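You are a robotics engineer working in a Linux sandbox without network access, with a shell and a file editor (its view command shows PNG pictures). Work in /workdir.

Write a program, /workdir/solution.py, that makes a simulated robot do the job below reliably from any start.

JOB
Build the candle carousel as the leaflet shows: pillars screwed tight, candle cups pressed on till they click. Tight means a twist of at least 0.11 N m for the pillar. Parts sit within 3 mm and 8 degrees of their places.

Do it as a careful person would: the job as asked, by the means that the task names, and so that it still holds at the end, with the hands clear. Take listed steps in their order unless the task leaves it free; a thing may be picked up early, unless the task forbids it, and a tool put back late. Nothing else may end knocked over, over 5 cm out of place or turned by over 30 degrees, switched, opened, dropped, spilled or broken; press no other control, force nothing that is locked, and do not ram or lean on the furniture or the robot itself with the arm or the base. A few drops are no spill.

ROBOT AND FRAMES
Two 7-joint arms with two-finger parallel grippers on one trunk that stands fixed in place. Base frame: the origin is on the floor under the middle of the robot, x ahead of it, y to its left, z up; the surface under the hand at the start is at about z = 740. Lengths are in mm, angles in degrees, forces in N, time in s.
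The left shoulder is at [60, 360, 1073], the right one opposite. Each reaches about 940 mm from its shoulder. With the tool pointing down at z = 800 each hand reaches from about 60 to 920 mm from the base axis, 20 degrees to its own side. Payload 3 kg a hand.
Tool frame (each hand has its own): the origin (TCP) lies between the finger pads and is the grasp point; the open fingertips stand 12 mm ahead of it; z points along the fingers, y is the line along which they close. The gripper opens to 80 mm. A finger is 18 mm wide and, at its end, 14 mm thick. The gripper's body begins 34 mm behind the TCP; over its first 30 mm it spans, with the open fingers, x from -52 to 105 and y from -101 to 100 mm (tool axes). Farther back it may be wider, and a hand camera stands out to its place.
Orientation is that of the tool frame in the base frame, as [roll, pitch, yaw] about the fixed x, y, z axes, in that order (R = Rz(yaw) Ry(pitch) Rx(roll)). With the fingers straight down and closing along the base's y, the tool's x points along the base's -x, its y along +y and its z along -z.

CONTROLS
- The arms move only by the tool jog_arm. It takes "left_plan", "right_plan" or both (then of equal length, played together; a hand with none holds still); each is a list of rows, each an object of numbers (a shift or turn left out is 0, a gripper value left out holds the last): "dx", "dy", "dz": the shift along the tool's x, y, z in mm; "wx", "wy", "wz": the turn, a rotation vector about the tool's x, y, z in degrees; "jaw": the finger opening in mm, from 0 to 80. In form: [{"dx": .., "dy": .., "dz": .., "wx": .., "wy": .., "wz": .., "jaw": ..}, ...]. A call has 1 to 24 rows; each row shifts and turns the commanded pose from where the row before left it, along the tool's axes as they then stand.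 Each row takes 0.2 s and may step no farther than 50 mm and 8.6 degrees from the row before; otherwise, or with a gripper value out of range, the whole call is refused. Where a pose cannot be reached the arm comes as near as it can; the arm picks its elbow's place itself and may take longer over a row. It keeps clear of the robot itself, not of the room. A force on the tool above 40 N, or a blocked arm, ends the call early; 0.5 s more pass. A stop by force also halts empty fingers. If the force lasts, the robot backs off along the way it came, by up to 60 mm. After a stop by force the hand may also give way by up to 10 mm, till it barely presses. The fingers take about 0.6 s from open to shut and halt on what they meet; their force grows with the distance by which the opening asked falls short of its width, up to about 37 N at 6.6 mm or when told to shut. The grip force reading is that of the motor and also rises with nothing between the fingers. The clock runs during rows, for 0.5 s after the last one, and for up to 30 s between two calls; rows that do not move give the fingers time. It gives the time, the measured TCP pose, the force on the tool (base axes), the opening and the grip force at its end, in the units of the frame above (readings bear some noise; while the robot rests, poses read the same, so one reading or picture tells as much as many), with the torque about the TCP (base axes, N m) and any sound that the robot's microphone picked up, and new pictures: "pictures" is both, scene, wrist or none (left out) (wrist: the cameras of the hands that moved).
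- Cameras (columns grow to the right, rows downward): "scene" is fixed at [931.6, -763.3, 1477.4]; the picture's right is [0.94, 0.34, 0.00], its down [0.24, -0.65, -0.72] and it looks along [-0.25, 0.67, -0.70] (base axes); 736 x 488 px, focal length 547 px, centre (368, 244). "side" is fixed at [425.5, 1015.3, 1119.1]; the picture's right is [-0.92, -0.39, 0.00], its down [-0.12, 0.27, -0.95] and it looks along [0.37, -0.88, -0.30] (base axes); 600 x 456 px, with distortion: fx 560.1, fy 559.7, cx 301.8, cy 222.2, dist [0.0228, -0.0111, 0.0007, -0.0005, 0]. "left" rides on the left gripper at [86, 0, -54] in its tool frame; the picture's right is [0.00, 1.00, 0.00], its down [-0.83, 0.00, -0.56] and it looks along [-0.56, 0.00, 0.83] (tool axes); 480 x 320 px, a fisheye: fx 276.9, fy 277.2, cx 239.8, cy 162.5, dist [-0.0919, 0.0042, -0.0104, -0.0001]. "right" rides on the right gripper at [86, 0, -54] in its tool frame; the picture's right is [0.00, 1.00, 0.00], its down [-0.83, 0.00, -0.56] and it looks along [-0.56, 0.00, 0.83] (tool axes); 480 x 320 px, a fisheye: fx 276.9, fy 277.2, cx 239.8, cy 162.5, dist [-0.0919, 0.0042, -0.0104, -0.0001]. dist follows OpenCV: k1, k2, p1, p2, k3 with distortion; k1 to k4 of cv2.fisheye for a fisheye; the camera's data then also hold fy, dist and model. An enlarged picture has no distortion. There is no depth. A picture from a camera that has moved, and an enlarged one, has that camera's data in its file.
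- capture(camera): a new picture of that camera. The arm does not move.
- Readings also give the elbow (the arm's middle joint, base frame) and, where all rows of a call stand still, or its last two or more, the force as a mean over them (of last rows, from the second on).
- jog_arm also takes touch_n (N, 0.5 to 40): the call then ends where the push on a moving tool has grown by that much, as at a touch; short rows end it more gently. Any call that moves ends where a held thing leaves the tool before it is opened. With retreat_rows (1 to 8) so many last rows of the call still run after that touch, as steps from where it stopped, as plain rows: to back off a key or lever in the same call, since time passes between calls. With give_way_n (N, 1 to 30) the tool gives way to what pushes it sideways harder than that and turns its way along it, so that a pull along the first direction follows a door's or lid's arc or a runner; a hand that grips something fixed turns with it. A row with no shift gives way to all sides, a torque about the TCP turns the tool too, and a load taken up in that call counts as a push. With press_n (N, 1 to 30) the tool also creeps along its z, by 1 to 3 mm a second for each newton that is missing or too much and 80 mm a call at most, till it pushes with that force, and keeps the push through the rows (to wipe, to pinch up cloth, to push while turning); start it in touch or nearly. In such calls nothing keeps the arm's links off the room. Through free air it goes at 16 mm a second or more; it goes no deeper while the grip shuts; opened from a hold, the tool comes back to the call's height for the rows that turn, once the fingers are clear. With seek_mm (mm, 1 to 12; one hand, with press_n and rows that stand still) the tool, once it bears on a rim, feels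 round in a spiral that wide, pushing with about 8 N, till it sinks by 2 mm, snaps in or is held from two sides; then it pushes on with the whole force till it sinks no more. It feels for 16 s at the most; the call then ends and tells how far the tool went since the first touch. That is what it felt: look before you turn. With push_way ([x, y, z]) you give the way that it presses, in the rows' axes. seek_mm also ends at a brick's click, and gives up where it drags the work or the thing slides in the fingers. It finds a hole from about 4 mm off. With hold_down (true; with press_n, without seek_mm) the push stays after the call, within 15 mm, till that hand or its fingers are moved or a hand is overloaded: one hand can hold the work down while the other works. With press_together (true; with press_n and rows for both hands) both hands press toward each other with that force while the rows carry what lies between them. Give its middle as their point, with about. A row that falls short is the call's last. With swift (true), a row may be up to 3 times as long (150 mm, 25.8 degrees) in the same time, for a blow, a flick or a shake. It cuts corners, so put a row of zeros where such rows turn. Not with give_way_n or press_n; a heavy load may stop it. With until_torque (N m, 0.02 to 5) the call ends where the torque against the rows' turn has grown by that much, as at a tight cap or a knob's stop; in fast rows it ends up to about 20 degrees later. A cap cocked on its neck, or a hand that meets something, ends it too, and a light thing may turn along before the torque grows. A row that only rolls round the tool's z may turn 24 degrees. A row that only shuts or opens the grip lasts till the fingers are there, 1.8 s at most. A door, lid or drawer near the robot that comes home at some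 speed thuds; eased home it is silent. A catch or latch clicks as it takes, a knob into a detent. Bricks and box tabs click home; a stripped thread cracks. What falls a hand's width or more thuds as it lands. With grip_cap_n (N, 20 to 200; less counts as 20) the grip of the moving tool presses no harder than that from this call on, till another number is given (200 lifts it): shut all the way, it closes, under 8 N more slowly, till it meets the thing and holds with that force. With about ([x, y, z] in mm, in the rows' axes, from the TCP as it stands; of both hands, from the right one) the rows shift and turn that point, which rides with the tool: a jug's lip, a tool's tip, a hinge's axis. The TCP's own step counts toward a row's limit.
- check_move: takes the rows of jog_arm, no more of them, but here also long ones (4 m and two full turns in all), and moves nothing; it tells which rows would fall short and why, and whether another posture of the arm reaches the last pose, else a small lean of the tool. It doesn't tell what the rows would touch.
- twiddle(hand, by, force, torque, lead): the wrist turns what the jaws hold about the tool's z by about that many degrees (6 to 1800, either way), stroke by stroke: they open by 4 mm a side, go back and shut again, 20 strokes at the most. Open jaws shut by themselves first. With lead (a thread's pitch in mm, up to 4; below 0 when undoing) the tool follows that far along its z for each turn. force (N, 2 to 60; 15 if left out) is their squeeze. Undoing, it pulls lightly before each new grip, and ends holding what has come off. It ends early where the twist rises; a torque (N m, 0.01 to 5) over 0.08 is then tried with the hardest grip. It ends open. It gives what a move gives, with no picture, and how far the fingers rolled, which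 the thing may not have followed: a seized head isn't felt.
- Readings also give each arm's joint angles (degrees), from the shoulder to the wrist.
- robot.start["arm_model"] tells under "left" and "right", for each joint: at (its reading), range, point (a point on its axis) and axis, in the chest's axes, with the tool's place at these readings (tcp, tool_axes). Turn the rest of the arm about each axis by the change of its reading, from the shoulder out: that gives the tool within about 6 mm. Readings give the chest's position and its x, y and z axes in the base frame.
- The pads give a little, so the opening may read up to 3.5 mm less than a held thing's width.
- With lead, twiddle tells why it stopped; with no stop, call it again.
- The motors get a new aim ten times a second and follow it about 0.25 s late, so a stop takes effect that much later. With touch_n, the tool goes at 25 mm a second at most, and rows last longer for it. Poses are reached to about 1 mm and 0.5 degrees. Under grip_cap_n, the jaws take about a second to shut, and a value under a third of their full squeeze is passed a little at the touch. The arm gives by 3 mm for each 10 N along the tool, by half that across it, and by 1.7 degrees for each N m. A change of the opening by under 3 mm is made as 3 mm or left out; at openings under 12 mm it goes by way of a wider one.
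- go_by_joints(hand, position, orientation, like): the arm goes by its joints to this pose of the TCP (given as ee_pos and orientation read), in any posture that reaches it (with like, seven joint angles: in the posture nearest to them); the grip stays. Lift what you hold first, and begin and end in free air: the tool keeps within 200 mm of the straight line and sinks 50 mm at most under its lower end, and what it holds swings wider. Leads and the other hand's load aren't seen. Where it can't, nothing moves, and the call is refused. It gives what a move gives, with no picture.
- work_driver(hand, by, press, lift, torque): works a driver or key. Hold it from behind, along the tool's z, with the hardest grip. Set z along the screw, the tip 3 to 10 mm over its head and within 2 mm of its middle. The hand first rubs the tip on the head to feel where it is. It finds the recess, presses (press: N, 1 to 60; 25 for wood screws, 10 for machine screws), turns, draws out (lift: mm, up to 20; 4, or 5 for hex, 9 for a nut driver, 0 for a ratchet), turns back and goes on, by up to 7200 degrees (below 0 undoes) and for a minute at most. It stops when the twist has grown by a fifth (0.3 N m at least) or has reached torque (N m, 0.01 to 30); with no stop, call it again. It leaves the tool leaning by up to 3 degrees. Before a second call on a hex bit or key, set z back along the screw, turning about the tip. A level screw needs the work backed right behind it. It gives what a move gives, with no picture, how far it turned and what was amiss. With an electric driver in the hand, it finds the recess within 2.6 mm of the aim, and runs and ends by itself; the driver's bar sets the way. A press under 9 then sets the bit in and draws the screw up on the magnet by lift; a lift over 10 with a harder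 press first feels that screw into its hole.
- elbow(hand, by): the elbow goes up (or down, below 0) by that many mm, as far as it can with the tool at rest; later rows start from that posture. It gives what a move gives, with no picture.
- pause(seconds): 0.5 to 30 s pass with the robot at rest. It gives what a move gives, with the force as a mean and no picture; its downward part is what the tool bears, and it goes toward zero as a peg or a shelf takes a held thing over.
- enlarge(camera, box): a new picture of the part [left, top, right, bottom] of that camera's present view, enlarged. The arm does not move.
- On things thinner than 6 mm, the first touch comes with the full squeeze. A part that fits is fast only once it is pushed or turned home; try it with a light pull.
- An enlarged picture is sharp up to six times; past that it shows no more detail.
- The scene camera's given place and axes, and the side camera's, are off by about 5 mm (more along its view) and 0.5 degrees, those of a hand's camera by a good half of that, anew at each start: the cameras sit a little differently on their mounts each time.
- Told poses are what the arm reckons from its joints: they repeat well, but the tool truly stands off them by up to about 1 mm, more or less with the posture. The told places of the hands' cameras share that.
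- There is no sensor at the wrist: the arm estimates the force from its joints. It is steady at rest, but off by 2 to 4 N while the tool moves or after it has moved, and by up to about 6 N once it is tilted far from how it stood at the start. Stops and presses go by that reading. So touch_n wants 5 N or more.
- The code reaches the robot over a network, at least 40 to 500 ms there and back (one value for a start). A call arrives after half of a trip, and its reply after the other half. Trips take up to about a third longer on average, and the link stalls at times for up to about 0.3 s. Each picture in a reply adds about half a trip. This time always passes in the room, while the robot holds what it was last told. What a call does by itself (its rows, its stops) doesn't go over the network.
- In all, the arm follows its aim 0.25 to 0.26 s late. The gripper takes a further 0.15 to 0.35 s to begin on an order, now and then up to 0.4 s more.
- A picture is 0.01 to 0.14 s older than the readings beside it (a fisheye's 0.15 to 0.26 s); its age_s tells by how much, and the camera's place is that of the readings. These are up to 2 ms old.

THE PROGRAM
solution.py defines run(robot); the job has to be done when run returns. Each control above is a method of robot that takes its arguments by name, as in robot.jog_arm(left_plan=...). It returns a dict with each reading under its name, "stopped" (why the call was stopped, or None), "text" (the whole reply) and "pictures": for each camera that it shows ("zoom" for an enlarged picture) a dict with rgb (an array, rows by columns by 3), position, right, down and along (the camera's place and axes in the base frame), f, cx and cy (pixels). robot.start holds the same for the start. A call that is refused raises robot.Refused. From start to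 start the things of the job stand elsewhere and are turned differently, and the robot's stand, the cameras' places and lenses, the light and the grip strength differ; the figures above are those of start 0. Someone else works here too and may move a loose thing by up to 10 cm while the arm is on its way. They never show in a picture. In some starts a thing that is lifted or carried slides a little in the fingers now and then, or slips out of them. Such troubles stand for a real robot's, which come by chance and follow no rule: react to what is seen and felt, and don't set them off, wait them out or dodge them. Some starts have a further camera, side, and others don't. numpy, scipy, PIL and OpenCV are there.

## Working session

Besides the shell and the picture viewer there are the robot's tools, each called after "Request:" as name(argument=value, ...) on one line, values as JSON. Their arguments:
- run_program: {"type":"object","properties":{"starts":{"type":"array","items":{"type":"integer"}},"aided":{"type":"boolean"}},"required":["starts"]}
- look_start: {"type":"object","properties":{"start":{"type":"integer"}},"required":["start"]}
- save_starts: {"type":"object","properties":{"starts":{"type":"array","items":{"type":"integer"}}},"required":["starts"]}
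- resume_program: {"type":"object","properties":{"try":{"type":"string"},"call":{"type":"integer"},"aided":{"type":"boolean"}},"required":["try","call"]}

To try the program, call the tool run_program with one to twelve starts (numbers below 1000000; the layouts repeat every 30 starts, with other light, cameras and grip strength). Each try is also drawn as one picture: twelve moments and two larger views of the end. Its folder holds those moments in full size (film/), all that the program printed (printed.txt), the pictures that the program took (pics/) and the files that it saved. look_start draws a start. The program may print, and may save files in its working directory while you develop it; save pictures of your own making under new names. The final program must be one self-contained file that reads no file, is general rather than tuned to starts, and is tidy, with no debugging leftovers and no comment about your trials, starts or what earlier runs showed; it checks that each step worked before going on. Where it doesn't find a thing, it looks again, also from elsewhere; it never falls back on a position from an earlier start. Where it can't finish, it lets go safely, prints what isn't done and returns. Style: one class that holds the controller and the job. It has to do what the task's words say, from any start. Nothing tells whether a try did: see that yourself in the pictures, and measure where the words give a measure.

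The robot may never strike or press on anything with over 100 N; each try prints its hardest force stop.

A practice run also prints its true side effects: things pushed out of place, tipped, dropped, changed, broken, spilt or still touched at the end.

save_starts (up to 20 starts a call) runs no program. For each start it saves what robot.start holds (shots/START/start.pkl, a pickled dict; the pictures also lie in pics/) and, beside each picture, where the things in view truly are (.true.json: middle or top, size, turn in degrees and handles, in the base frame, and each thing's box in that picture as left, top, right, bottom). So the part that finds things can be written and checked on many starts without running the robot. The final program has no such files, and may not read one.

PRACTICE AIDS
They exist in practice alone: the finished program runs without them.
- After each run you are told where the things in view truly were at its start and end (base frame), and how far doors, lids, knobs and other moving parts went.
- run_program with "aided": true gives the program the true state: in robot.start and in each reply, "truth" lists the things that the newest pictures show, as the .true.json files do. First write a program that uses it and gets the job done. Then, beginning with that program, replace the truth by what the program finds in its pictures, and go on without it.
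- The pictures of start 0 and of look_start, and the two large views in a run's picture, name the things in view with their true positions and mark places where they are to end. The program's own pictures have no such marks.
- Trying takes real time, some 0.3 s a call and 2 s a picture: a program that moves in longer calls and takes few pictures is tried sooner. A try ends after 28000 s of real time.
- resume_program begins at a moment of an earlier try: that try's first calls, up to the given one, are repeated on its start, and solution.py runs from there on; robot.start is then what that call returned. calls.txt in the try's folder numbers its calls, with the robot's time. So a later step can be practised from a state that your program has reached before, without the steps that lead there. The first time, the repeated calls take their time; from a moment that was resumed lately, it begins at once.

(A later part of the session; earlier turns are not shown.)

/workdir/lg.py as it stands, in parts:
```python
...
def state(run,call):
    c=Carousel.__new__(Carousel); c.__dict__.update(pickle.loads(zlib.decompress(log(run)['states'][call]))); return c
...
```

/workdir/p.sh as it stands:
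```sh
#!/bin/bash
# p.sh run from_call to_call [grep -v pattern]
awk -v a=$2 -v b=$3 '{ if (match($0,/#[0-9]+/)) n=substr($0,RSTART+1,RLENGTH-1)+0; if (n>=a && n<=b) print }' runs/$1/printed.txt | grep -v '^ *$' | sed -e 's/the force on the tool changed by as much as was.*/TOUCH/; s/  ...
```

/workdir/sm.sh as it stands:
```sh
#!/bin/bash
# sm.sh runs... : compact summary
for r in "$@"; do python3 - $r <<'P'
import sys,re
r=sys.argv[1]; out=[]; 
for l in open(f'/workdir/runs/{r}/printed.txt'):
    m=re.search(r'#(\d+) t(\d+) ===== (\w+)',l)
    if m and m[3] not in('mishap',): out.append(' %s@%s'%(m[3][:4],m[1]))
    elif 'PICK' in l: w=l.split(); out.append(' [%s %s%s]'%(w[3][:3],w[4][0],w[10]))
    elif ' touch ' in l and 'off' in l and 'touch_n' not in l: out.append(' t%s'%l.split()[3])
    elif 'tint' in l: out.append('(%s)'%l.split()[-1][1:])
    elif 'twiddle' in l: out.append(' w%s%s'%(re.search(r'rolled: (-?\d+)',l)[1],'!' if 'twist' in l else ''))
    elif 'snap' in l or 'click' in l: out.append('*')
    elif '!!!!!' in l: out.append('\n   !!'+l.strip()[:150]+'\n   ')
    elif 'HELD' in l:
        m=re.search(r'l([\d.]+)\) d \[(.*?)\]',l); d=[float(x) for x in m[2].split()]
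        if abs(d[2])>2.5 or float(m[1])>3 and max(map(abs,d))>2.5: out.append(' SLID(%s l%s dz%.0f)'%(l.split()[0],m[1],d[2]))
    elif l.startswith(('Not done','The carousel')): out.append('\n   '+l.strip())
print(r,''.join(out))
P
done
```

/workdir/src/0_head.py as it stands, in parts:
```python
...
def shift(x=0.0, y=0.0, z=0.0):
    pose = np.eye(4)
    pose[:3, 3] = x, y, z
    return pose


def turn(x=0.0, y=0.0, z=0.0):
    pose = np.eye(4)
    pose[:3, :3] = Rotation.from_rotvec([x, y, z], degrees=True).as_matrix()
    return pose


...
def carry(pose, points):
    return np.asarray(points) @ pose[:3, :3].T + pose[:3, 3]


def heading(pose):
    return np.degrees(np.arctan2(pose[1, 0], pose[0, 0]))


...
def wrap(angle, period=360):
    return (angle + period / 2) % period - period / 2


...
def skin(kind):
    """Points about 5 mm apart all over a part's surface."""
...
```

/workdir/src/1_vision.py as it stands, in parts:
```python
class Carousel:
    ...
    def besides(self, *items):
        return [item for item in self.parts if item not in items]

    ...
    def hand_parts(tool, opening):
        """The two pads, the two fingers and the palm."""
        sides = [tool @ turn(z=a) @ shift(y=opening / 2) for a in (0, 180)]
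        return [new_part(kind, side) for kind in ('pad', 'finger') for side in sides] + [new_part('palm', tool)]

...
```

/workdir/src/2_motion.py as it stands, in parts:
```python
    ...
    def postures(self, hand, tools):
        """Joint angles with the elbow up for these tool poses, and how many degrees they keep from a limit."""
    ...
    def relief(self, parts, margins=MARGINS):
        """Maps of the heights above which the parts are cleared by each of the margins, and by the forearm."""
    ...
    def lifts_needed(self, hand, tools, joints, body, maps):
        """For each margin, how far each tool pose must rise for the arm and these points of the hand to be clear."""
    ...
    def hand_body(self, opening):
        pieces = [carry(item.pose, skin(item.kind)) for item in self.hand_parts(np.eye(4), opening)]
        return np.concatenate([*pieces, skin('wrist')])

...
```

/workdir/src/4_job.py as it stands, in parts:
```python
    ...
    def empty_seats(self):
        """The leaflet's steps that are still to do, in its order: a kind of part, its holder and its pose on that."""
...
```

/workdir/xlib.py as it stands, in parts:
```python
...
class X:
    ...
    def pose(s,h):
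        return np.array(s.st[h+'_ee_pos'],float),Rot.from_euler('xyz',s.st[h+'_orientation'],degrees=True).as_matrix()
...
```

```bash
cd /workdir && W=150 ./p.sh 038_start267 23 34 'FOUND' | tail -12; echo; W=150 ./p.sh 038_start265 255 320 'FOUND\| W q.*l0.0) d' | cut -c1-140 | grep -v 'fit house  *W\|fit house Z' | head -60
```

```text
#30 t105 fit cup held Z q0.41 (579.7 39.3 769.9 | -0.1 l0.1) d [-2.2 -0.9 -0.1] err -1.3 0.3 -0.1
#30 t105 fit cup held Z q0.41 (579.7 40.0 769.7 | -0.1 l1.2) d [ 0. 0.6 -0.2] err -1.3 0.7 -0.3
#30 t105 fit cup held Z q0.42 (579.7 40.2 769.6 | -0.1 l1.4) d [ 0. 0.2 -0.1] err -1.3 0.8 -0.4
#30 t105 HELD cup (579.7 39.3 769.9 | -0.1 l0.1) d [-2.2 -0.9 -0.1] err -1.3 0.3 -0.1
#30 t105 opening 20.6 38.5 joints [33.8, 41.4, 3.9, 101.2, -3.9, 37.7, -50.0]
#32 t111 fit cup held Z q0.41 (610.0 -270.5 764.5 | -30.0 l0.2) d [ 0.7 -0.4 0. ] err -1.0 0.5 -0.5
#32 t111 fit cup held Z q0.39 (609.4 -271.4 764.8 | -30.0 l2.2) d [-0.5 -0.9 0.3] err -1.3 0.0 -0.2
#32 t111 fit cup held Z q0.42 (609.6 -271.2 764.8 | -30.0 l1.6) d [ 0.1 0.2 -0.1] err -1.2 0.1 -0.2
#32 t111 HELD cup (610.0 -270.5 764.5 | -30.0 l0.2) d [ 0.7 -0.4 0. ] err -1.0 0.5 -0.5
 #34 right {'touch_n': 6} [611.1, -269.9, 764.7] F [0.2, 1.2, 1.8] Mz 0.2 w 20.6 row 6: TOUCH
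#34 t117 touch 0.0 off [ 1. -0.5] [ 0.7 -0. ] az -120
#34 t117 release cup (609.7 -270.0 740.0 | -30.0 l0.0)

 #255 right {'touch_n': 6} [596.7, -360.4, 764.7] F [1.2, 0.9, -0.8] Mz -0.08 w 17.6 row 8: TOUCH
#255 t722 touch 0.6 off [0.7 1.7] [0.3 0.1] az 150
#255 t722 release house (597.3 -359.9 740.0 | 150.1 l0.0)
#264 t743 PICK house right score 13.0 az -30 tilt -36 (596.5 -360.7 740.0 | 149.8 l0.0)
#271 t768 fit house held Z q0.52 (597.7 -361.0 771.2 | 150.1 l0.0) d [ 0.3 -0.6 0.7] err 1.7 -1.0 0.7 yaw 0.1
#271 t768 fit house held Z q0.53 (596.1 -360.0 771.3 | 150.1 l1.9) d [-1.6 1. 0.1] err 0.8 -0.4 0.8 yaw 0.1
#271 t768 fit house held Z q0.52 (597.4 -360.8 770.9 | 150.1 l2.1) d [ 1.3 -0.8 -0.5] err 2.1 -1.2 0.4 yaw 0.1
#271 t768 HELD house (597.7 -361.0 771.2 | 150.1 l0.0) d [ 0.3 -0.6 0.7] err 1.7 -1.0 0.7 yaw 0.1
#271 t768 opening 17.6 39.0 joints [-30.9, 45.0, 29.2, 101.3, -5.0, 71.0, -150.2]
#275 t776 fit house held Z q0.41 (664.4 -107.6 850.3 | 87.0 l0.1) d [ 0.5 -0.5 -0.7] err 0.4 -2.6 -0.2 yaw 0.0
#275 t776 fit house held Z q0.57 (664.4 -107.8 849.4 | 87.0 l4.8) d [ 0. -0.2 -0.9] err 0.5 -1.0 -1.2 yaw 0.0
#275 t776 fit house held Z q0.57 (664.4 -107.8 849.4 | 87.0 l4.9) d [ 0. -0.1 0. ] err 0.5 -1.0 -1.2 yaw 0.0
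#275 t776 HELD house (664.4 -107.8 849.4 | 87.0 l4.9) d [ 0.6 -0.7 -1.6] err 0.5 -1.0 -1.2 yaw 0.0
#275 t776 !!!!! the way the house sits in the fingers leaves the hand no room
#275 t776 ===== mishap cpu 161
Looking again, because the way the house sits in the fingers leaves the hand no room.
#276 t776 fit house held Z q0.59 (664.5 -107.6 849.4 | 87.0 l4.9) d [0. 0.2 0. ] err 0.5 -0.8 -1.2 yaw 0.0
#276 t776 fit house held Z q0.57 (664.4 -108.4 849.3 | 87.0 l5.5) d [-0. -0.8 -0. ] err 0.5 -1.3 -1.3 yaw 0.0
#276 t776 fit house held Z q0.59 (664.4 -108.6 849.4 | 87.0 l5.7) d [-0. -0.2 0. ] err 0.5 -1.4 -1.3 yaw 0.0
#276 t776 HELD house (664.5 -107.6 849.4 | 87.0 l4.9) d [0. 0.2 0. ] err 0.5 -0.8 -1.2 yaw 0.0
#278 t787 fit house held Z q0.42 (598.2 -357.9 766.2 | 146.5 l5.1) d [-0.2 -0.4 1. ] err 0.6 0.1 -0.4 yaw 0.5
#278 t787 fit house held Z q0.45 (598.5 -358.1 766.3 | 146.5 l4.4) d [ 0.3 -0.1 0.1] err 1.1 -0.2 -0.2 yaw 0.5
#278 t787 fit house held Z q0.43 (598.5 -358.0 766.4 | 146.5 l4.0) d [-0. 0.1 0. ] err 1.2 -0.2 -0.2 yaw 0.5
#278 t787 HELD house (598.2 -357.9 766.2 | 146.5 l5.1) d [-0.2 -0.4 1. ] err 0.6 0.1 -0.4 yaw 0.5
 #280 right {'touch_n': 6} [597.0, -356.7, 764.1] F [0.0, 1.3, 0.4] Mz -0.24 w 17.6 row 8: TOUCH
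#280 t794 touch -0.9 off [-0.4 0. ] [0. 0.5] az -34
#280 t794 release house (598.6 -357.4 740.9 | 147.0 l4.9)
#282 t798 ===== work cpu 164
#302 t893 ===== house cpu 237
#308 t938 PICK house right score 13.0 az -33 tilt -36 (597.1 -356.9 740.0 | 146.7 l0.0)
#315 t968 fit house held Z q0.51 (598.8 -358.1 771.3 | 148.2 l0.0) d [ 0.8 -0.2 0.9] err 1.8 -1.1 0.8 yaw 0.2
#315 t968 fit house held Z q0.53 (597.5 -357.2 771.4 | 148.2 l1.6) d [-1.3 0.8 0.1] err 1.0 -0.6 0.9 yaw 0.2
#315 t968 fit house held Z q0.55 (597.7 -357.4 771.0 | 148.2 l3.5) d [ 0.2 -0.2 -0.4] err 1.8 -1.1 0.4 yaw 0.2
#315 t968 HELD house (598.8 -358.1 771.3 | 148.2 l0.0) d [ 0.8 -0.2 0.9] err 1.8 -1.1 0.8 yaw 0.2
#315 t968 opening 17.6 39.0 joints [-26.6, 43.5, 24.4, 101.4, -0.5, 70.5, -151.6]
#316 t975 glide calls 1 err [-1.8 0.4 -0.5] [-13.3, 36.2, 33.9, 110.4, 29.9, 33.1, -101.0]
#318 t975 fit house held Z q0.52 (662.4 -103.9 850.2 | 89.9 l0.2) d [ 0.2 0.8 -0. ] err 0.5 -1.0 -0.3 yaw -0.1
#318 t975 fit house held Z q0.61 (662.4 -105.6 848.5 | 89.9 l6.3) d [ 0. -1.6 -1.7] err 0.5 -0.2 -2.1 yaw -0.1
#318 t975 fit house held Z q0.61 (662.4 -105.6 848.5 | 89.9 l6.3) d [-0. 0. -0.] err 0.5 -0.2 -2.2 yaw -0.1
#318 t975 HELD house (662.4 -105.6 848.5 | 89.9 l6.3) d [ 0.2 -0.8 -1.8] err 0.5 -0.2 -2.2 yaw -0.1
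#318 t975 !!!!! the way the house sits in the fingers leaves the hand no room
#318 t975 ===== mishap cpu 263
Looking again, because the way the house sits in the fingers leaves the hand no room.
#319 t975 fit house held Z q0.57 (662.5 -105.8 848.5 | 89.9 l6.3) d [ 0. -0.3 0. ] err 0.5 -0.5 -2.1 yaw -0.1
#319 t975 fit house held Z q0.57 (662.5 -105.9 848.5 | 89.9 l6.4) d [ 0. -0.1 -0. ] err 0.5 -0.5 -2.1 yaw -0.1
#319 t975 fit house held Z q0.57 (662.5 -105.9 848.5 | 89.9 l6.4) d [0. 0. 0.] err 0.5 -0.5 -2.1 yaw -0.1
#319 t975 HELD house (662.5 -105.8 848.5 | 89.9 l6.3) d [ 0. -0.3 0. ] err 0.5 -0.5 -2.1 yaw -0.1
```

```bash
cd /workdir && ./sm.sh 038_start277 038_start265 038_start293 | cut -c1-700; W=150 ./p.sh 038_start293 438 452 'FOUND' | tail -16
```

```text
038_start277  work@0 gath@21 [cup r0]
   !!#32 t95 !!!!! the right hand was stopped on its way: stopped in row 7 (right hand): the held thing left the tool; the commanded pose is now the measur
    work@35 [cup l25] t-0.9 work@71 [cup l50] t0.5 work@105 gath@125 base@125 [hou r0] t1.0 [bas l0] t0.6 pill@163 [pil r0] t3.7 w87! w0! pill@206 [pil r0] t3.7 w87! w0! plat@244 [pla l0]
   !!#249 t776 !!!!! the platter is no longer where it was
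    work@251 plat@273 [pla l0] t0.6 tree@296 [pla l0] [tre r-30](0.67) t0.8(0.22) hous@332 [pla l0]
   !!#354 t1061 !!!!! no way was found to bring the house to its place
    work@356 hous@367 [pla r-0] [hou r-36](0.76) t0.2(0.21) dog@410 [pla r-0] [dog r33] t-0.9 [dog r-30](0.80) t7.0(0.79) t4.2(0.22) cup@482 [cup l-10] t0.7* cup@507 [cup r-10] t1.9* cup@533 [cup r-10] t1.9* cup@556 [cup r-10] t1.4* cand@579 [can r0] t0.0 cand@600 [can r0] t-0.4 cand@621 [can r0] t14.8 cand@639 [can r-20] t1.0 beam@661 [pla l0] [bea l0] t-1.3 fan@700 [fan l-20] t-1.4 work@720
   The carousel is built. end@735
038_start265  work@0 gath@22 [cup r0] t0.7 base@39 [cup r0] t0.2 [bas l-20] t-0.0 pill@70 [pil r0] t3.9 w86! w0! pill@113 [pil r0] t3.9 w87! w0! plat@151 [pla r0] t0.5 tree@171 [pla r-0] [tre r-15] t0.3 [tre r-30](0.69) t1.0(0.24) hous@220 [pla l0] [hou r0] t0.6 [hou r-36]
   !!#275 t776 !!!!! the way the house sits in the fingers leaves the hand no room
    t-0.9 work@282 hous@302 [hou r-36]
   !!#318 t975 !!!!! the way the house sits in the fingers leaves the hand no room
    t1.2 work@325 hous@345 [hou r-36](0.81) t0.6(0.23) dog@373 [pla l-0] [dog r-30](0.82) t4.3(0.25) cup@417 [cup l-30] t1.6* cup@444 [cup r-10] t1.7* cup@469 [cup r-10] t1.4* cup@493 [cup r-10] t1.2* cand@518 [can r0] t0.1 cand@538 [can r0] t0.3 cand@558 [can r0] t0.0 cand@578 [can r0] t0.5 beam@599 [bea l0] t0.0 fan@626 [fan l0] t-0.6 work@648
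   The carousel is built. end@664
038_start293  work@0 gath@21 base@21 [bas l0] t0.1 pill@36 [pil r0] t3.9 w87! w0! pill@78 [pil r0] t3.8 w87! w0! plat@116 [pla l0] t0.2 tree@137 [pla l0] [tre r-30](0.70) t0.1(0.24) hous@174 [pla l-0] [hou r0] t0.9 [hou r-36](0.82) t0.7(0.23) dog@240 [pla l-0] [dog r33] t0.9 [dog r-30](0.81) t4.7(0.23) cup@311 [cup l-20] t6.3 t0.4* cup@346 [cup r-10] t1.1* cup@373 [cup r-10] t1.3* cup@397 [cup r-10] t1.2* cand@419 [can r0] t-0.1 cand@439 [can r-10]
   !!#451 t1227 !!!!! the way the candle sits in the fingers leaves the hand no room
    t0.1 work@459 cand@480 [can l-10] t-0.9 cand@503 [can r0] t0.0 cand@526 [can r0] t-0.3 beam@547 [pla l-0] [bea l0] t-0.7 fan@588 [fan l0]
   !!#591 t1573 !!!!! the fan is no longer where it was
    work@593 fan@605 [fan l0] t-1.5 work@627
   The carousel is built. end@641
#447 t1218 fit candle held Z q0.65 (753.0 -171.8 778.0 | -88.1 l1.7) d [ 0.1 -0.1 -0.3] err 3.0 -1.4 2.5
#447 t1218 fit candle held Z q0.66 (753.0 -171.8 778.0 | -88.1 l1.8) d [ 0. -0. -0.1] err 3.1 -1.5 2.4
#447 t1218 HELD candle (752.9 -171.6 778.3 | -88.1 l0.3) d [ 2.3 -1.5 -0.3] err 2.0 -0.5 2.8
#447 t1218 opening 12.2 36.0 joints [29.7, 45.5, -15.5, 90.5, 3.7, 40.4, 59.5]
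#450 t1227 fit base W q0.34 (680.5 20.7 740.0 | -0.6 l0.0) d [-0.4 -0.2 0. ] err 1.5 0.7 0.5 yaw 0.4
#451 t1227 fit candle held Z q0.52 (745.9 83.5 825.9 | 29.4 l0.2) d [ 1.7 0.7 -0.1] err 1.8 2.4 3.4
#451 t1227 fit candle held Z q0.55 (746.0 83.6 825.6 | 29.4 l1.2) d [ 0. 0. -0.3] err 2.2 3.4 3.1
#451 t1227 fit candle held Z q0.54 (746.0 83.6 825.6 | 29.4 l1.4) d [-0. 0. 0.] err 2.2 3.6 3.1
#451 t1227 HELD candle (745.9 83.5 825.9 | 29.4 l0.2) d [ 1.7 0.7 -0.1] err 1.8 2.4 3.4
#451 t1227 !!!!! the way the candle sits in the fingers leaves the hand no room
#451 t1227 ===== mishap cpu 276
Looking again, because the way the candle sits in the fingers leaves the hand no room.
#452 t1227 fit candle held Z q0.53 (746.0 83.6 825.8 | 29.4 l0.2) d [ 0.1 0.1 -0.1] err 1.9 2.5 3.3
#452 t1227 fit candle held Z q0.54 (746.0 83.6 825.6 | 29.4 l1.3) d [ 0. -0.1 -0.3] err 2.2 3.5 3.1
#452 t1227 fit candle held Z q0.56 (746.0 83.7 825.6 | 29.4 l1.4) d [-0. 0.1 0. ] err 2.2 3.6 3.1
#452 t1227 HELD candle (746.0 83.6 825.8 | 29.4 l0.2) d [ 0.1 0.1 -0.1] err 1.9 2.5 3.3
```

```bash
cd /workdir && cat > q6.py <<'E'
from lg import *
for run,call in (('038_start265',275),('038_start265',318),('038_start293',451)):
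    c=state(run,call); item=c.held; hand=c.active
    kind,holder,seat=c.empty_seats()[0]; goal=holder.pose@seat
    goal=goal@turn(z=wrap(heading(item.pose)-heading(goal)))
    tool=item.pose@c.grasp
    up=np.linalg.inv(shift(*item.pose[:3,3])@turn(z=heading(item.pose)))@tool
    maps=c.relief(c.besides(item))
    for name,g in (('measured',c.grasp),('upright',up)):
      for a in (0,) if kind=='house' else (-12,-6,0,6,12):
        t=(goal@turn(z=a)@g)[None]; j,sp=c.postures(hand,np.concatenate([t,shift(z=110)@t]))
        print(run,kind,name,a,'tilt %.0f'%np.degrees(np.arcsin(t[0,2,0])),'spare',sp.round(1),'lifts',c.lifts_needed(hand,t,j[:1],c.hand_body(c.opened-4),maps).ravel().round(1), 'fingers only',c.lifts_needed(hand,t,j[:1],np.concatenate([carry(i.pose,skin(i.kind)) for i in c.hand_parts(np.eye(4),c.opened-4)[:4]]),maps).ravel().round(1)[:2])
E
python3 q6.py; W=150 ./p.sh 038_start277 332 370 ' fit \|glide' | head -30
```

```text
038_start265 house measured 0 tilt -41 spare [31.1 39.6] lifts [  3.    5.1   8.1  56.6 152.2] fingers only [-5.1 -4.1]
038_start265 house upright 0 tilt -36 spare [36.8 42.7] lifts [ 51.4  52.4  56.8  79.6 155.2] fingers only [-4.8 -3.8]
038_start265 house measured 0 tilt -42 spare [32.7 40.2] lifts [ -1.1   4.2   6.2  13.5 149.5] fingers only [-5.6 -4.6]
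038_start265 house upright 0 tilt -36 spare [39.7 45.8] lifts [ -5.3  -4.3  -2.3  78.9 155.7] fingers only [-5.3 -4.3]
038_start293 candle measured -12 tilt -10 spare [28.5 28.4] lifts [14.1 15.8 21.5 33.4 75.4] fingers only [-25.1 -24.1]
038_start293 candle measured -6 tilt -10 spare [27.1 27. ] lifts [ 3.8 10.7 17.1 23.5 37.4] fingers only [-25.1 -24.1]
038_start293 candle measured 0 tilt -10 spare [25.5 25.2] lifts [ 0.4  1.4  6.8 19.  33. ] fingers only [-25.1 -24.1]
038_start293 candle measured 6 tilt -10 spare [23.5 23. ] lifts [-5.  -2.  12.  18.  27.4] fingers only [-25.1 -24.1]
038_start293 candle measured 12 tilt -10 spare [21.1 20.4] lifts [ 9.  14.  16.  20.  43.2] fingers only [-25.1 -24.1]
038_start293 candle upright -12 tilt -10 spare [29. 29.] lifts [14.2 19.6 21.6 33.5 75.7] fingers only [-25.1 -24.1]
038_start293 candle upright -6 tilt -10 spare [27.7 27.6] lifts [ 6.1 10.8 17.2 23.6 37.5] fingers only [-25.1 -24.1]
038_start293 candle upright 0 tilt -10 spare [26.1 25.8] lifts [ 0.5  1.6 11.8 19.2 33.1] fingers only [-25.1 -24.1]
038_start293 candle upright 6 tilt -10 spare [24.1 23.7] lifts [-3.9 -1.8 12.2 18.2 27.5] fingers only [-25.1 -24.1]
038_start293 candle upright 12 tilt -10 spare [21.7 21.1] lifts [ 9.2 10.4 16.2 20.2 43.5] fingers only [-25.1 -24.1]
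#332 t993 ===== house cpu 295
#334 t1000 FOUND house (689.8 -512.4 740.0 | -60.2 l0.0) seen 0.70 err 0.8 0.6 -0.5 yaw -0.2
#337 t1008 FOUND house (688.8 -512.6 740.0 | -63.5 l0.0) seen 0.78 err -0.2 0.4 -0.5 yaw -3.5
#338 t1008 PICK platter left score 19.3 az 27 tilt 0 (656.4 -32.1 764.0 | 131.5 l0.0)
#348 t1047 HELD platter (657.7 -31.8 764.0 | 131.5 l0.0) d [-0.1 -0.2 0. ] err 0.7 0.2 0.0 yaw -0.5
#348 t1047 opening 7.7 27.1 joints [28.5, 39.1, 6.0, 85.2, -4.7, 56.0, -117.5]
#350 t1055 release platter (656.4 -32.1 764.0 | -88.5 l0.0)
#354 t1061 !!!!! no way was found to bring the house to its place
#354 t1061 ===== mishap cpu 324
Looking again, because no way was found to bring the house to its place.
#356 t1067 ===== work cpu 324
#367 t1100 ===== house cpu 333
```

```bash
cd /workdir; ls; wc -l src/*.py; cat final.sh; cat src/0_head.py
```

```text
__pycache__
b1.py
b1s.py
b2.py
b3.py
b4.py
b5.py
cal.pkl
cams.py
cases.pkl
dev.py
e1.py
f0.txt
f1.txt
fake.py
final.sh
final_v1.py
final_v2.py
hard.pkl
lay.py
lg.py
m_cup67.py
m_drop.py
m_e1.py
m_full.py
m_part.py
m_rake.py
m_survey.py
m_until.py
mk.py
mont.py
ov.py
p.sh
pics
prof.out
q1.py
q2.py
q3.py
q3a.txt
q3b.txt
q4.py
q5.py
q6.py
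r1.py
r2.py
r3.py
r4.py
r5.py
r6.py
rect.py
runs
shots
sm.sh
solution.py
src
src_bak1
src_bak2
src_bak3
src_bak4
src_bak5
src_bak6
src_bak7
st1.py
st2.py
start0
sub.py
t1.py
t10.py
t11.py
t12.py
t13.py
t14.py
t15.py
t16.py
t17.py
t18.py
t19.py
t2.py
t20.py
t21.py
t22.py
t23.py
t24.py
t25.py
t26.py
t3.py
t4.py
t4p.py
t5.py
t6.py
t7.py
t8.py
t9.py
v1.py
v10.py
v11.py
v2.py
v3.py
v4.py
v5.py
v6.py
v7.py
v8.py
v9.py
xlib.py
   253 src/0_head.py
   323 src/1_vision.py
    98 src/2_motion.py
   263 src/3_move.py
   675 src/4_job.py
   105 src/9_dev.py
  1717 total
#!/bin/bash
cd /workdir; { cat src/[0-4]_*.py | sed -e :a -e '/^\n*$/{$d;N;ba' -e '}'; printf '\n\ndef run(robot):\n    Carousel(robot).run()\n'; } > solution.py
python3 -c "import solution"; wc -l solution.py; awk 'length>120{print FNR": "$0}' solution.py; tail -8 solution.py
"""Builds the candle carousel in the order of its leaflet.

Lengths are in mm, angles in degrees, poses are 4 x 4 matrices in the base frame.
Every part is a set of convex solids with its origin under the middle of its foot.
The same solids serve to find a part by its colours, to measure it by its edges
and to keep the hands clear of it.
"""
from contextlib import suppress
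from functools import lru_cache
from itertools import count, product
from types import SimpleNamespace

import cv2
import numpy as np
from scipy.ndimage import maximum_filter1d
from scipy.signal import argrelmin
from scipy.spatial import ConvexHull
from scipy.spatial.transform import Rotation


def shift(x=0.0, y=0.0, z=0.0):
    pose = np.eye(4)
    pose[:3, 3] = x, y, z
    return pose


def turn(x=0.0, y=0.0, z=0.0):
    pose = np.eye(4)
    pose[:3, :3] = Rotation.from_rotvec([x, y, z], degrees=True).as_matrix()
    return pose


def polar(radius, angle, z=0.0):
    return shift(radius * np.cos(np.radians(angle)), radius * np.sin(np.radians(angle)), z)


def pointing(azimuth, tilt=0.0):
    """A hand whose camera is on the side of the azimuth, with its fingers tilted toward that side."""
    return turn(z=azimuth) @ turn(y=-tilt) @ turn(x=180)


def carry(pose, points):
    return np.asarray(points) @ pose[:3, :3].T + pose[:3, 3]


def heading(pose):
    return np.degrees(np.arctan2(pose[1, 0], pose[0, 0]))


def lean(pose):
    return np.degrees(np.arccos(np.clip(pose[2, 2], -1, 1)))


def wrap(angle, period=360):
    return (angle + period / 2) % period - period / 2


def lathe(*profile, at=np.eye(4)):
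    """Corners of a round solid from (radius, height) pairs."""
    angles = np.linspace(0, 2 * np.pi, 64 if profile[0][0] > 30 else 24, endpoint=False)
    grow = 1 + (np.pi / len(angles)) ** 2 / 6
    return carry(at, [(grow * r * np.cos(a), grow * r * np.sin(a), z) for r, z in profile for a in angles])


def mouth(radius, z, at=np.eye(4)):
    """The rim of a hole, as a thin disc."""
    return lathe((radius, z - 0.3), (radius, z), at=at)


def prism(half_width, *side):
    """Corners of a solid from its (x, z) side view."""
    return np.array([(x, y, z) for x, z in side for y in (-half_width, half_width)], float)


def box(xs, ys, zs):
    return np.array(list(product(xs, ys, zs)), float)


STUDS = [polar(70, a, 20) for a in (0, 180)]
PEGS = [polar(88, a, 20) for a in (45, 135, 315, 225)]
RINGS = {'tree': polar(34, 150, 6), 'house': polar(34, 30, 6), 'dog': polar(34, 270, 6)}
HOLDERS = [shift(x, 0, 8) for x in (-112, -70, -28, 14)]
SPIKES = [shift(x, 0, 8) for x in (62, 112)]
FOOT = ('pale', lathe((11, 0), (11, 8)))
BLADE = carry(shift(z=15) @ turn(x=31), [(x, s * y, z) for x, y in ((14, 4.5), (78, 17), (85, 9))
                                         for s in (-1, 1) for z in (-1, 1)])
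SOLIDS = {
    'base': [('brown', lathe((110, 0), (110, 17), (107, 20))), ('brass', lathe((12, 20), (12, 24))),
             ('steel', lathe((4, 24), (4, 40), (2, 43)))]
            + [('steel', lathe((3, 0), (3, 12), at=p)) for p in STUDS]
            + [('brass', lathe((3, 0), (3, 6.2), (2, 7.4), at=p)) for p in PEGS],
    'pillar': [('pale', lathe((11, 0), (11, 15), (7.5, 20))),
               ('pale', lathe((7.5, 20), (9.5, 30), (9.5, 105), (7, 113))),
               ('pale', lathe((7, 113), (11, 119), (11, 125))), ('pale', lathe((4, 125), (4, 140), (2, 143)))],
    'platter': [('white', lathe((50, 0), (50, 6))), ('pale', lathe((9, 6), (9, 31), (4, 38))),
                ('brass', lathe((4, 38), (4, 167), (2, 170)))]
               + [('white', s) for p in RINGS.values() for s in (lathe((15, 0), (15, 6), at=p), mouth(13.4, 6, p))],
    'ring': [('white', lathe((15, 0), (15, 6))), ('white', mouth(13.4, 6))],
    'tree': [FOOT, ('green', lathe((12, 11), (7, 23.5))), ('green', lathe((11, 23.5), (6, 36))),
             ('green', lathe((9, 36), (0.7, 52)))],
    'house': [FOOT, ('red', prism(9, (-10, 8), (10, 8), (10, 31), (0, 41.3), (-10, 31))),
              ('white', prism(10.6, (-12.8, 30), (-11.5, 28.7), (0, 41), (0, 43))),
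              ('white', prism(10.6, (12.8, 30), (11.5, 28.7), (0, 41), (0, 43))),
              ('black', prism(9.3, (-5, 8.5), (5, 8.5), (5, 20), (0, 24), (-5, 20)))],
    'dog': [FOOT, ('brown', prism(7, (-10, 8), (9, 8), (8, 33.5), (-1.5, 33.5), (-11, 16))),
            ('brown', prism(7, (-2, 34), (9, 33.5), (15, 37), (15, 41.5), (8.4, 47), (-2, 47))),
            ('red', box((-2, 9), (-7.4, 7.4), (30.5, 33.5))), ('black', box((-1.7, 4), (-8.2, 8.2), (34.4, 46.2)))],
    'cup': [('brass', lathe((11, 0), (11, 7.3))), ('brass', lathe((11, 7.3), (15, 9.4), (15, 11.4))),
            ('brass', lathe((10.5, 11.4), (10.5, 28))), ('brass', mouth(8.2, 28))],
    'candle': [('red', lathe((6.5, 0), (6.5, 70), (2, 76))), ('white', lathe((0.6, 76), (0.6, 83)))],
    'beam': [('brown', box((-85, 85), (-11, 11), (0, 12))), ('brown', mouth(5.25, 12))]
            + [('brown', mouth(4.75, 12, shift(x))) for x in (-70, 70)],
    'fan': [('pale', lathe((15, 0), (15, 25), (8, 29))), ('red', lathe((8, 29), (8, 47), (5, 50)))]
           + [('pale', carry(turn(z=a), BLADE)) for a in range(0, 360, 45)],
    'rack': [('pale', box((-134, 134), (-24, 24), (0, 8)))]
            + [('pale', lathe((2.3, 0), (2.3, 12), at=p)) for p in SPIKES]
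            + [('pale', s) for p in HOLDERS for s in (lathe((12, 0), (12, 18), at=p), mouth(7.5, 18, p))],
    'leaflet': [('white', prism(212, (0, 0), (148, 260), (149, 259), (1, 0))),
                ('white', box((2, 190), (-212, 212), (0, 1)))],
    'pad': [('black', np.r_[box((-8.8, 8.8), (0, 9.5), (-5.5, 9.7)), box((-6, 6), (0, 9.5), (12,))])],
    'finger': [('steel', box((-8.8, 8.8), (9.8, 14), (-5.5, 12))),
               ('steel', np.r_[box((-8.5, 8.5), (7.6, 14), (-5.6,)), box((-11, 11), (14, 26), (-23, -36))])],
    'palm': [('white', np.r_[box((-21, 21), (-100, 100), (-34,)), box((-32, 32), (-100, 100), (-100, -75))])],
    'wrist': [('black', box((-52, -30), (-15, 15), (-85, -43))),
              ('black', carry(shift(93, 0, -66) @ turn(y=-34), box((-14, 14), (-14, 14), (-14, 14)))),
              ('black', prism(10, (28, -101), (28, -84), (82, -63), (88, -82))),
              ('white', lathe((46, -195), (46, -100))), ('black', box((-30, 30), (-104, 104), (-145, -85)))],
}
# Each colour is a stretch in (log red/green, log blue/green, log brightness) against the table's, and its scatter.
COLOURS = {
    'table': ((0, 0, 0.15), (0, -0.03, -0.7), (0.06, 0.08, 0.3)),
    'white': ((0.23, 0.15, 0.8), (0.23, 0.12, 0.1), (0.06, 0.07, 0.3)),
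    'pale': ((0.32, -0.03, 0.5), (0.45, -0.35, -0.2), (0.05, 0.08, 0.3)),
    'brown': ((0.45, 0.05, 0.05), (0.8, -0.55, -1.0), (0.08, 0.1, 0.4)),
    'brass': ((0.35, -0.6, 0), (0.75, -2.2, -1.5), (0.15, 0.18, 0.8)),
    'green': ((-0.3, -0.35, -0.6), (-0.62, -0.58, -0.9), (0.1, 0.15, 0.6)),
    'red': ((1.05, -0.1, -0.4), (1.7, -0.1, -1.0), (0.13, 0.25, 0.6)),
}
OTHER, HIDDEN = len(COLOURS), len(COLOURS) + 1
KINDS = ('leaflet', 'base', 'platter', 'fan', 'rack', 'beam', 'cup', 'cup', 'cup', 'cup', 'tree', 'house', 'dog')
# The turns at which a part is looked for, and the turn after which its outline repeats.
TURNS = dict(leaflet=range(-42, 43, 6), fan=range(0, 45, 5), rack=range(0, 360, 5), beam=range(0, 180, 6),
             house=(0, 60, 120), dog=range(0, 360, 60))
PERIODS = dict(base=180, platter=120, fan=45, house=180, dog=360)
# The ways to hold each part: (height, azimuth, tilt, offset toward the azimuth). The rough ones only serve to set
# it down somewhere handier. SAME_AFTER gives the turn that makes no difference to a part that isn't round.
SQUARE = [(25, a, t, 0) for t in (0, -15, -30, -36, 15, 30) for a in range(0, 360, 90)]
GRASPS = {
    'base': [(38, 0, t, 0) for t in (0, -10, -20, -30)],
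    'pillar': [(117, 0, t, 0) for t in (0, -10, -20)],
    'platter': [(148, 0, 0, 0)] + [(152, 0, t, 0) for t in (-10, -20)],
    'tree': [(24, 0, t, 0) for t in (0, -15, -30, -36)],
    'house': [way for way in SQUARE if way[1] < 180],
    'dog': SQUARE,
    'cup': [(24.5, 0, 0, 0)] + [(26.5, 0, t, 0) for t in (-10, -20, -30, 15, 30)],
    'candle': [(55, 0, t, 0) for t in (0, -10)] + [(58, 0, t, 0) for t in (-20, -30, 15, 30)],
    'beam': [(14, 0, 0, x) for x in (-36, 36)],
    'fan': [(43, 0, 0, 0)] + [(44.5, 0, t, 0) for t in (-10, -20)],
}
STRETCHED = [(25, 0, t, 0) for t in (20, 33, 43)] + [(26, 0, 43, x) for x in (-5, -9)]
ASKEW = [(h, a, t, x) for h, _, t, x in [(25, 0, 0, 0), *STRETCHED] for a in range(0, 360, 15)]
ROUGH = dict(tree=STRETCHED, cup=[(27.5, 0, 43, x) for x in (0, -5, -9)], dog=ASKEW,
             house=[way for way in ASKEW if way[1] < 180],
             fan=[(45, 0, -32, 2), (45, 0, 33, -2), (46, 0, 43, -4), (46, 0, 43, -8)], candle=[(62, 0, -42, 2)],
             pillar=[(121, 0, -35, 0)], platter=[(158, 0, -35, 0)],
             beam=[(18, 0, t, x) for t in (0, 20, 33, 43) for x in (0, -72)])
SAME_AFTER = dict(beam=180, house=180, dog=360)
# Where along its axis a part that has fallen over is taken.
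WAISTS = dict(pillar=118, candle=58, tree=23, house=23, dog=23, cup=19, platter=100)
# How deep each part goes into or over its seat, how high it may stop and still have entered, and how wide it is held.
DEPTHS = dict(pillar=12, platter=19, tree=6, house=6, dog=6, cup=8, candle=18, beam=49, fan=18)
ENTERED = dict(pillar=7, platter=6, tree=3, house=3, dog=3, cup=5, candle=6, beam=4, fan=6)
WIDTHS = dict(base=8, pillar=22, platter=8, tree=24, house=26, dog=22, cup=24, candle=13, beam=22, fan=16)
# Shifts, toward the hand's camera and across, for one try after another at a seat.
PECKS = ((0, 0), (-1.3, 0), (1.3, 0), (-2.6, 0), (0, 1.2), (0, -1.2), (2.6, 0))
TIGHT = 0.115
HANDS = dict(left=1, right=-1)
NOWHERE = shift(x=-1000)
MARGINS = (1.5, 3, 4.5, 7.5, 12)
CELL, CORNER, EXTENT = 1.5, np.array([390.0, -825.0]), (1100, 580)


@lru_cache(None)
def shape(kind):
    """Faces and edges of a part's solids, points along the edges, and coloured points within."""
    planes, firsts, edges, sides, dots, inner = [], [], [], [], [], []
    hulls = [ConvexHull(corners) for _, corners in SOLIDS[kind]]
    random = np.random.default_rng(0)
    for (colour, corners), hull in zip(SOLIDS[kind], hulls):
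        first_edge = len(edges)
        firsts.append(sum(map(len, planes)))
        planes.append(np.unique(hull.equations.round(4), axis=0))
        for face, others in enumerate(hull.neighbors):
            for k, other in enumerate(others):
                if other > face and hull.equations[face, :3] @ hull.equations[other, :3] < 0.9999:
                    edges.append(corners[np.delete(hull.simplices[face], k)])
                    sides.append(hull.equations[[face, other]])
        lines = [np.linspace(a, b, 2 + int(np.linalg.norm(b - a) / 4)) for a, b in edges[first_edge:]]
        dots.append(np.concatenate(lines))
        if colour in COLOURS:
            number = int(150 * hull.area / sum(h.area for h in hulls))
            mixed = random.beta(0.5, 0.5, (number, 1))
            points = mixed * random.choice(dots[-1], number) + (1 - mixed) * random.choice(dots[-1], number)
            inner += [(colour, p) for p in 0.85 * points + 0.15 * corners.mean(0)]
    corners, sides = np.concatenate([c for _, c in SOLIDS[kind]]), np.array(sides)
    middle = (corners.min(0) + corners.max(0)) / 2
    if kind in ('house', 'dog', 'tree', 'cup'):
        inner += [('table', p) for p in lathe((28, 0), (32, 0))]
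    return SimpleNamespace(planes=np.concatenate(planes), firsts=firsts, edges=np.array(edges), sides=sides,
                           sharp=(sides[:, 0, :3] * sides[:, 1, :3]).sum(1) < 0.88, corners=corners,
                           dots=dots, inner=inner, middle=middle, radius=np.linalg.norm(corners - middle, axis=1).max())


@lru_cache(None)
def skin(kind):
    """Points about 5 mm apart all over a part's surface."""
    points = list(shape(kind).dots)
    for _, corners in SOLIDS[kind]:
        planes = ConvexHull(corners).equations
        grid = box(*(np.arange(low, high, 5) for low, high in zip(corners.min(0), corners.max(0))))
        gaps = grid @ planes[:, :3].T + planes[:, 3]
        points.append((grid - planes[gaps.argmax(1), :3] * gaps.max(1)[:, None])[abs(gaps.max(1) + 2.5) < 2.6])
    points = np.concatenate(points)
    return points[np.unique((points / 4).round(), axis=0, return_index=True)[1]]


def resting(kind, attitude):
    """The pose in which a part, turned like this, rests on z = 0 with its middle over the origin."""
    form = shape(kind)
    return shift(*-carry(attitude, form.middle)[:2], -carry(attitude, form.corners)[:, 2].min()) @ attitude


def fallen_poses(kind):
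    """The ways in which a part comes to rest when it has fallen over, each in all its turns."""
    centre = np.mean([point for colour, point in shape(kind).inner if colour != 'table'], 0)
    for face in range(0, 360, 90 if kind in SAME_AFTER else 360):
        poses = np.array([resting(kind, turn(y=slant) @ turn(z=face)) for slant in range(55, 120)])
        for lying in poses[argrelmin(poses[:, 2] @ (*centre, 1))]:
            yield [turn(z=angle) @ lying for angle in range(0, 360, 6 if shape(kind).radius > 35 else 15)]
    if kind == 'cup':
        yield [resting(kind, turn(y=180))]


def corners_of(item):
    return carry(item.pose, shape(item.kind).corners)


def new_part(kind, pose, holder=None, serials=count()):
    """A thing in the room. Its holder is the part that it stands in or on, if that isn't the table."""
    return SimpleNamespace(serial=next(serials), kind=kind, pose=pose, holder=holder,
                           fast=False, doubtful=False, shaken=False)
```

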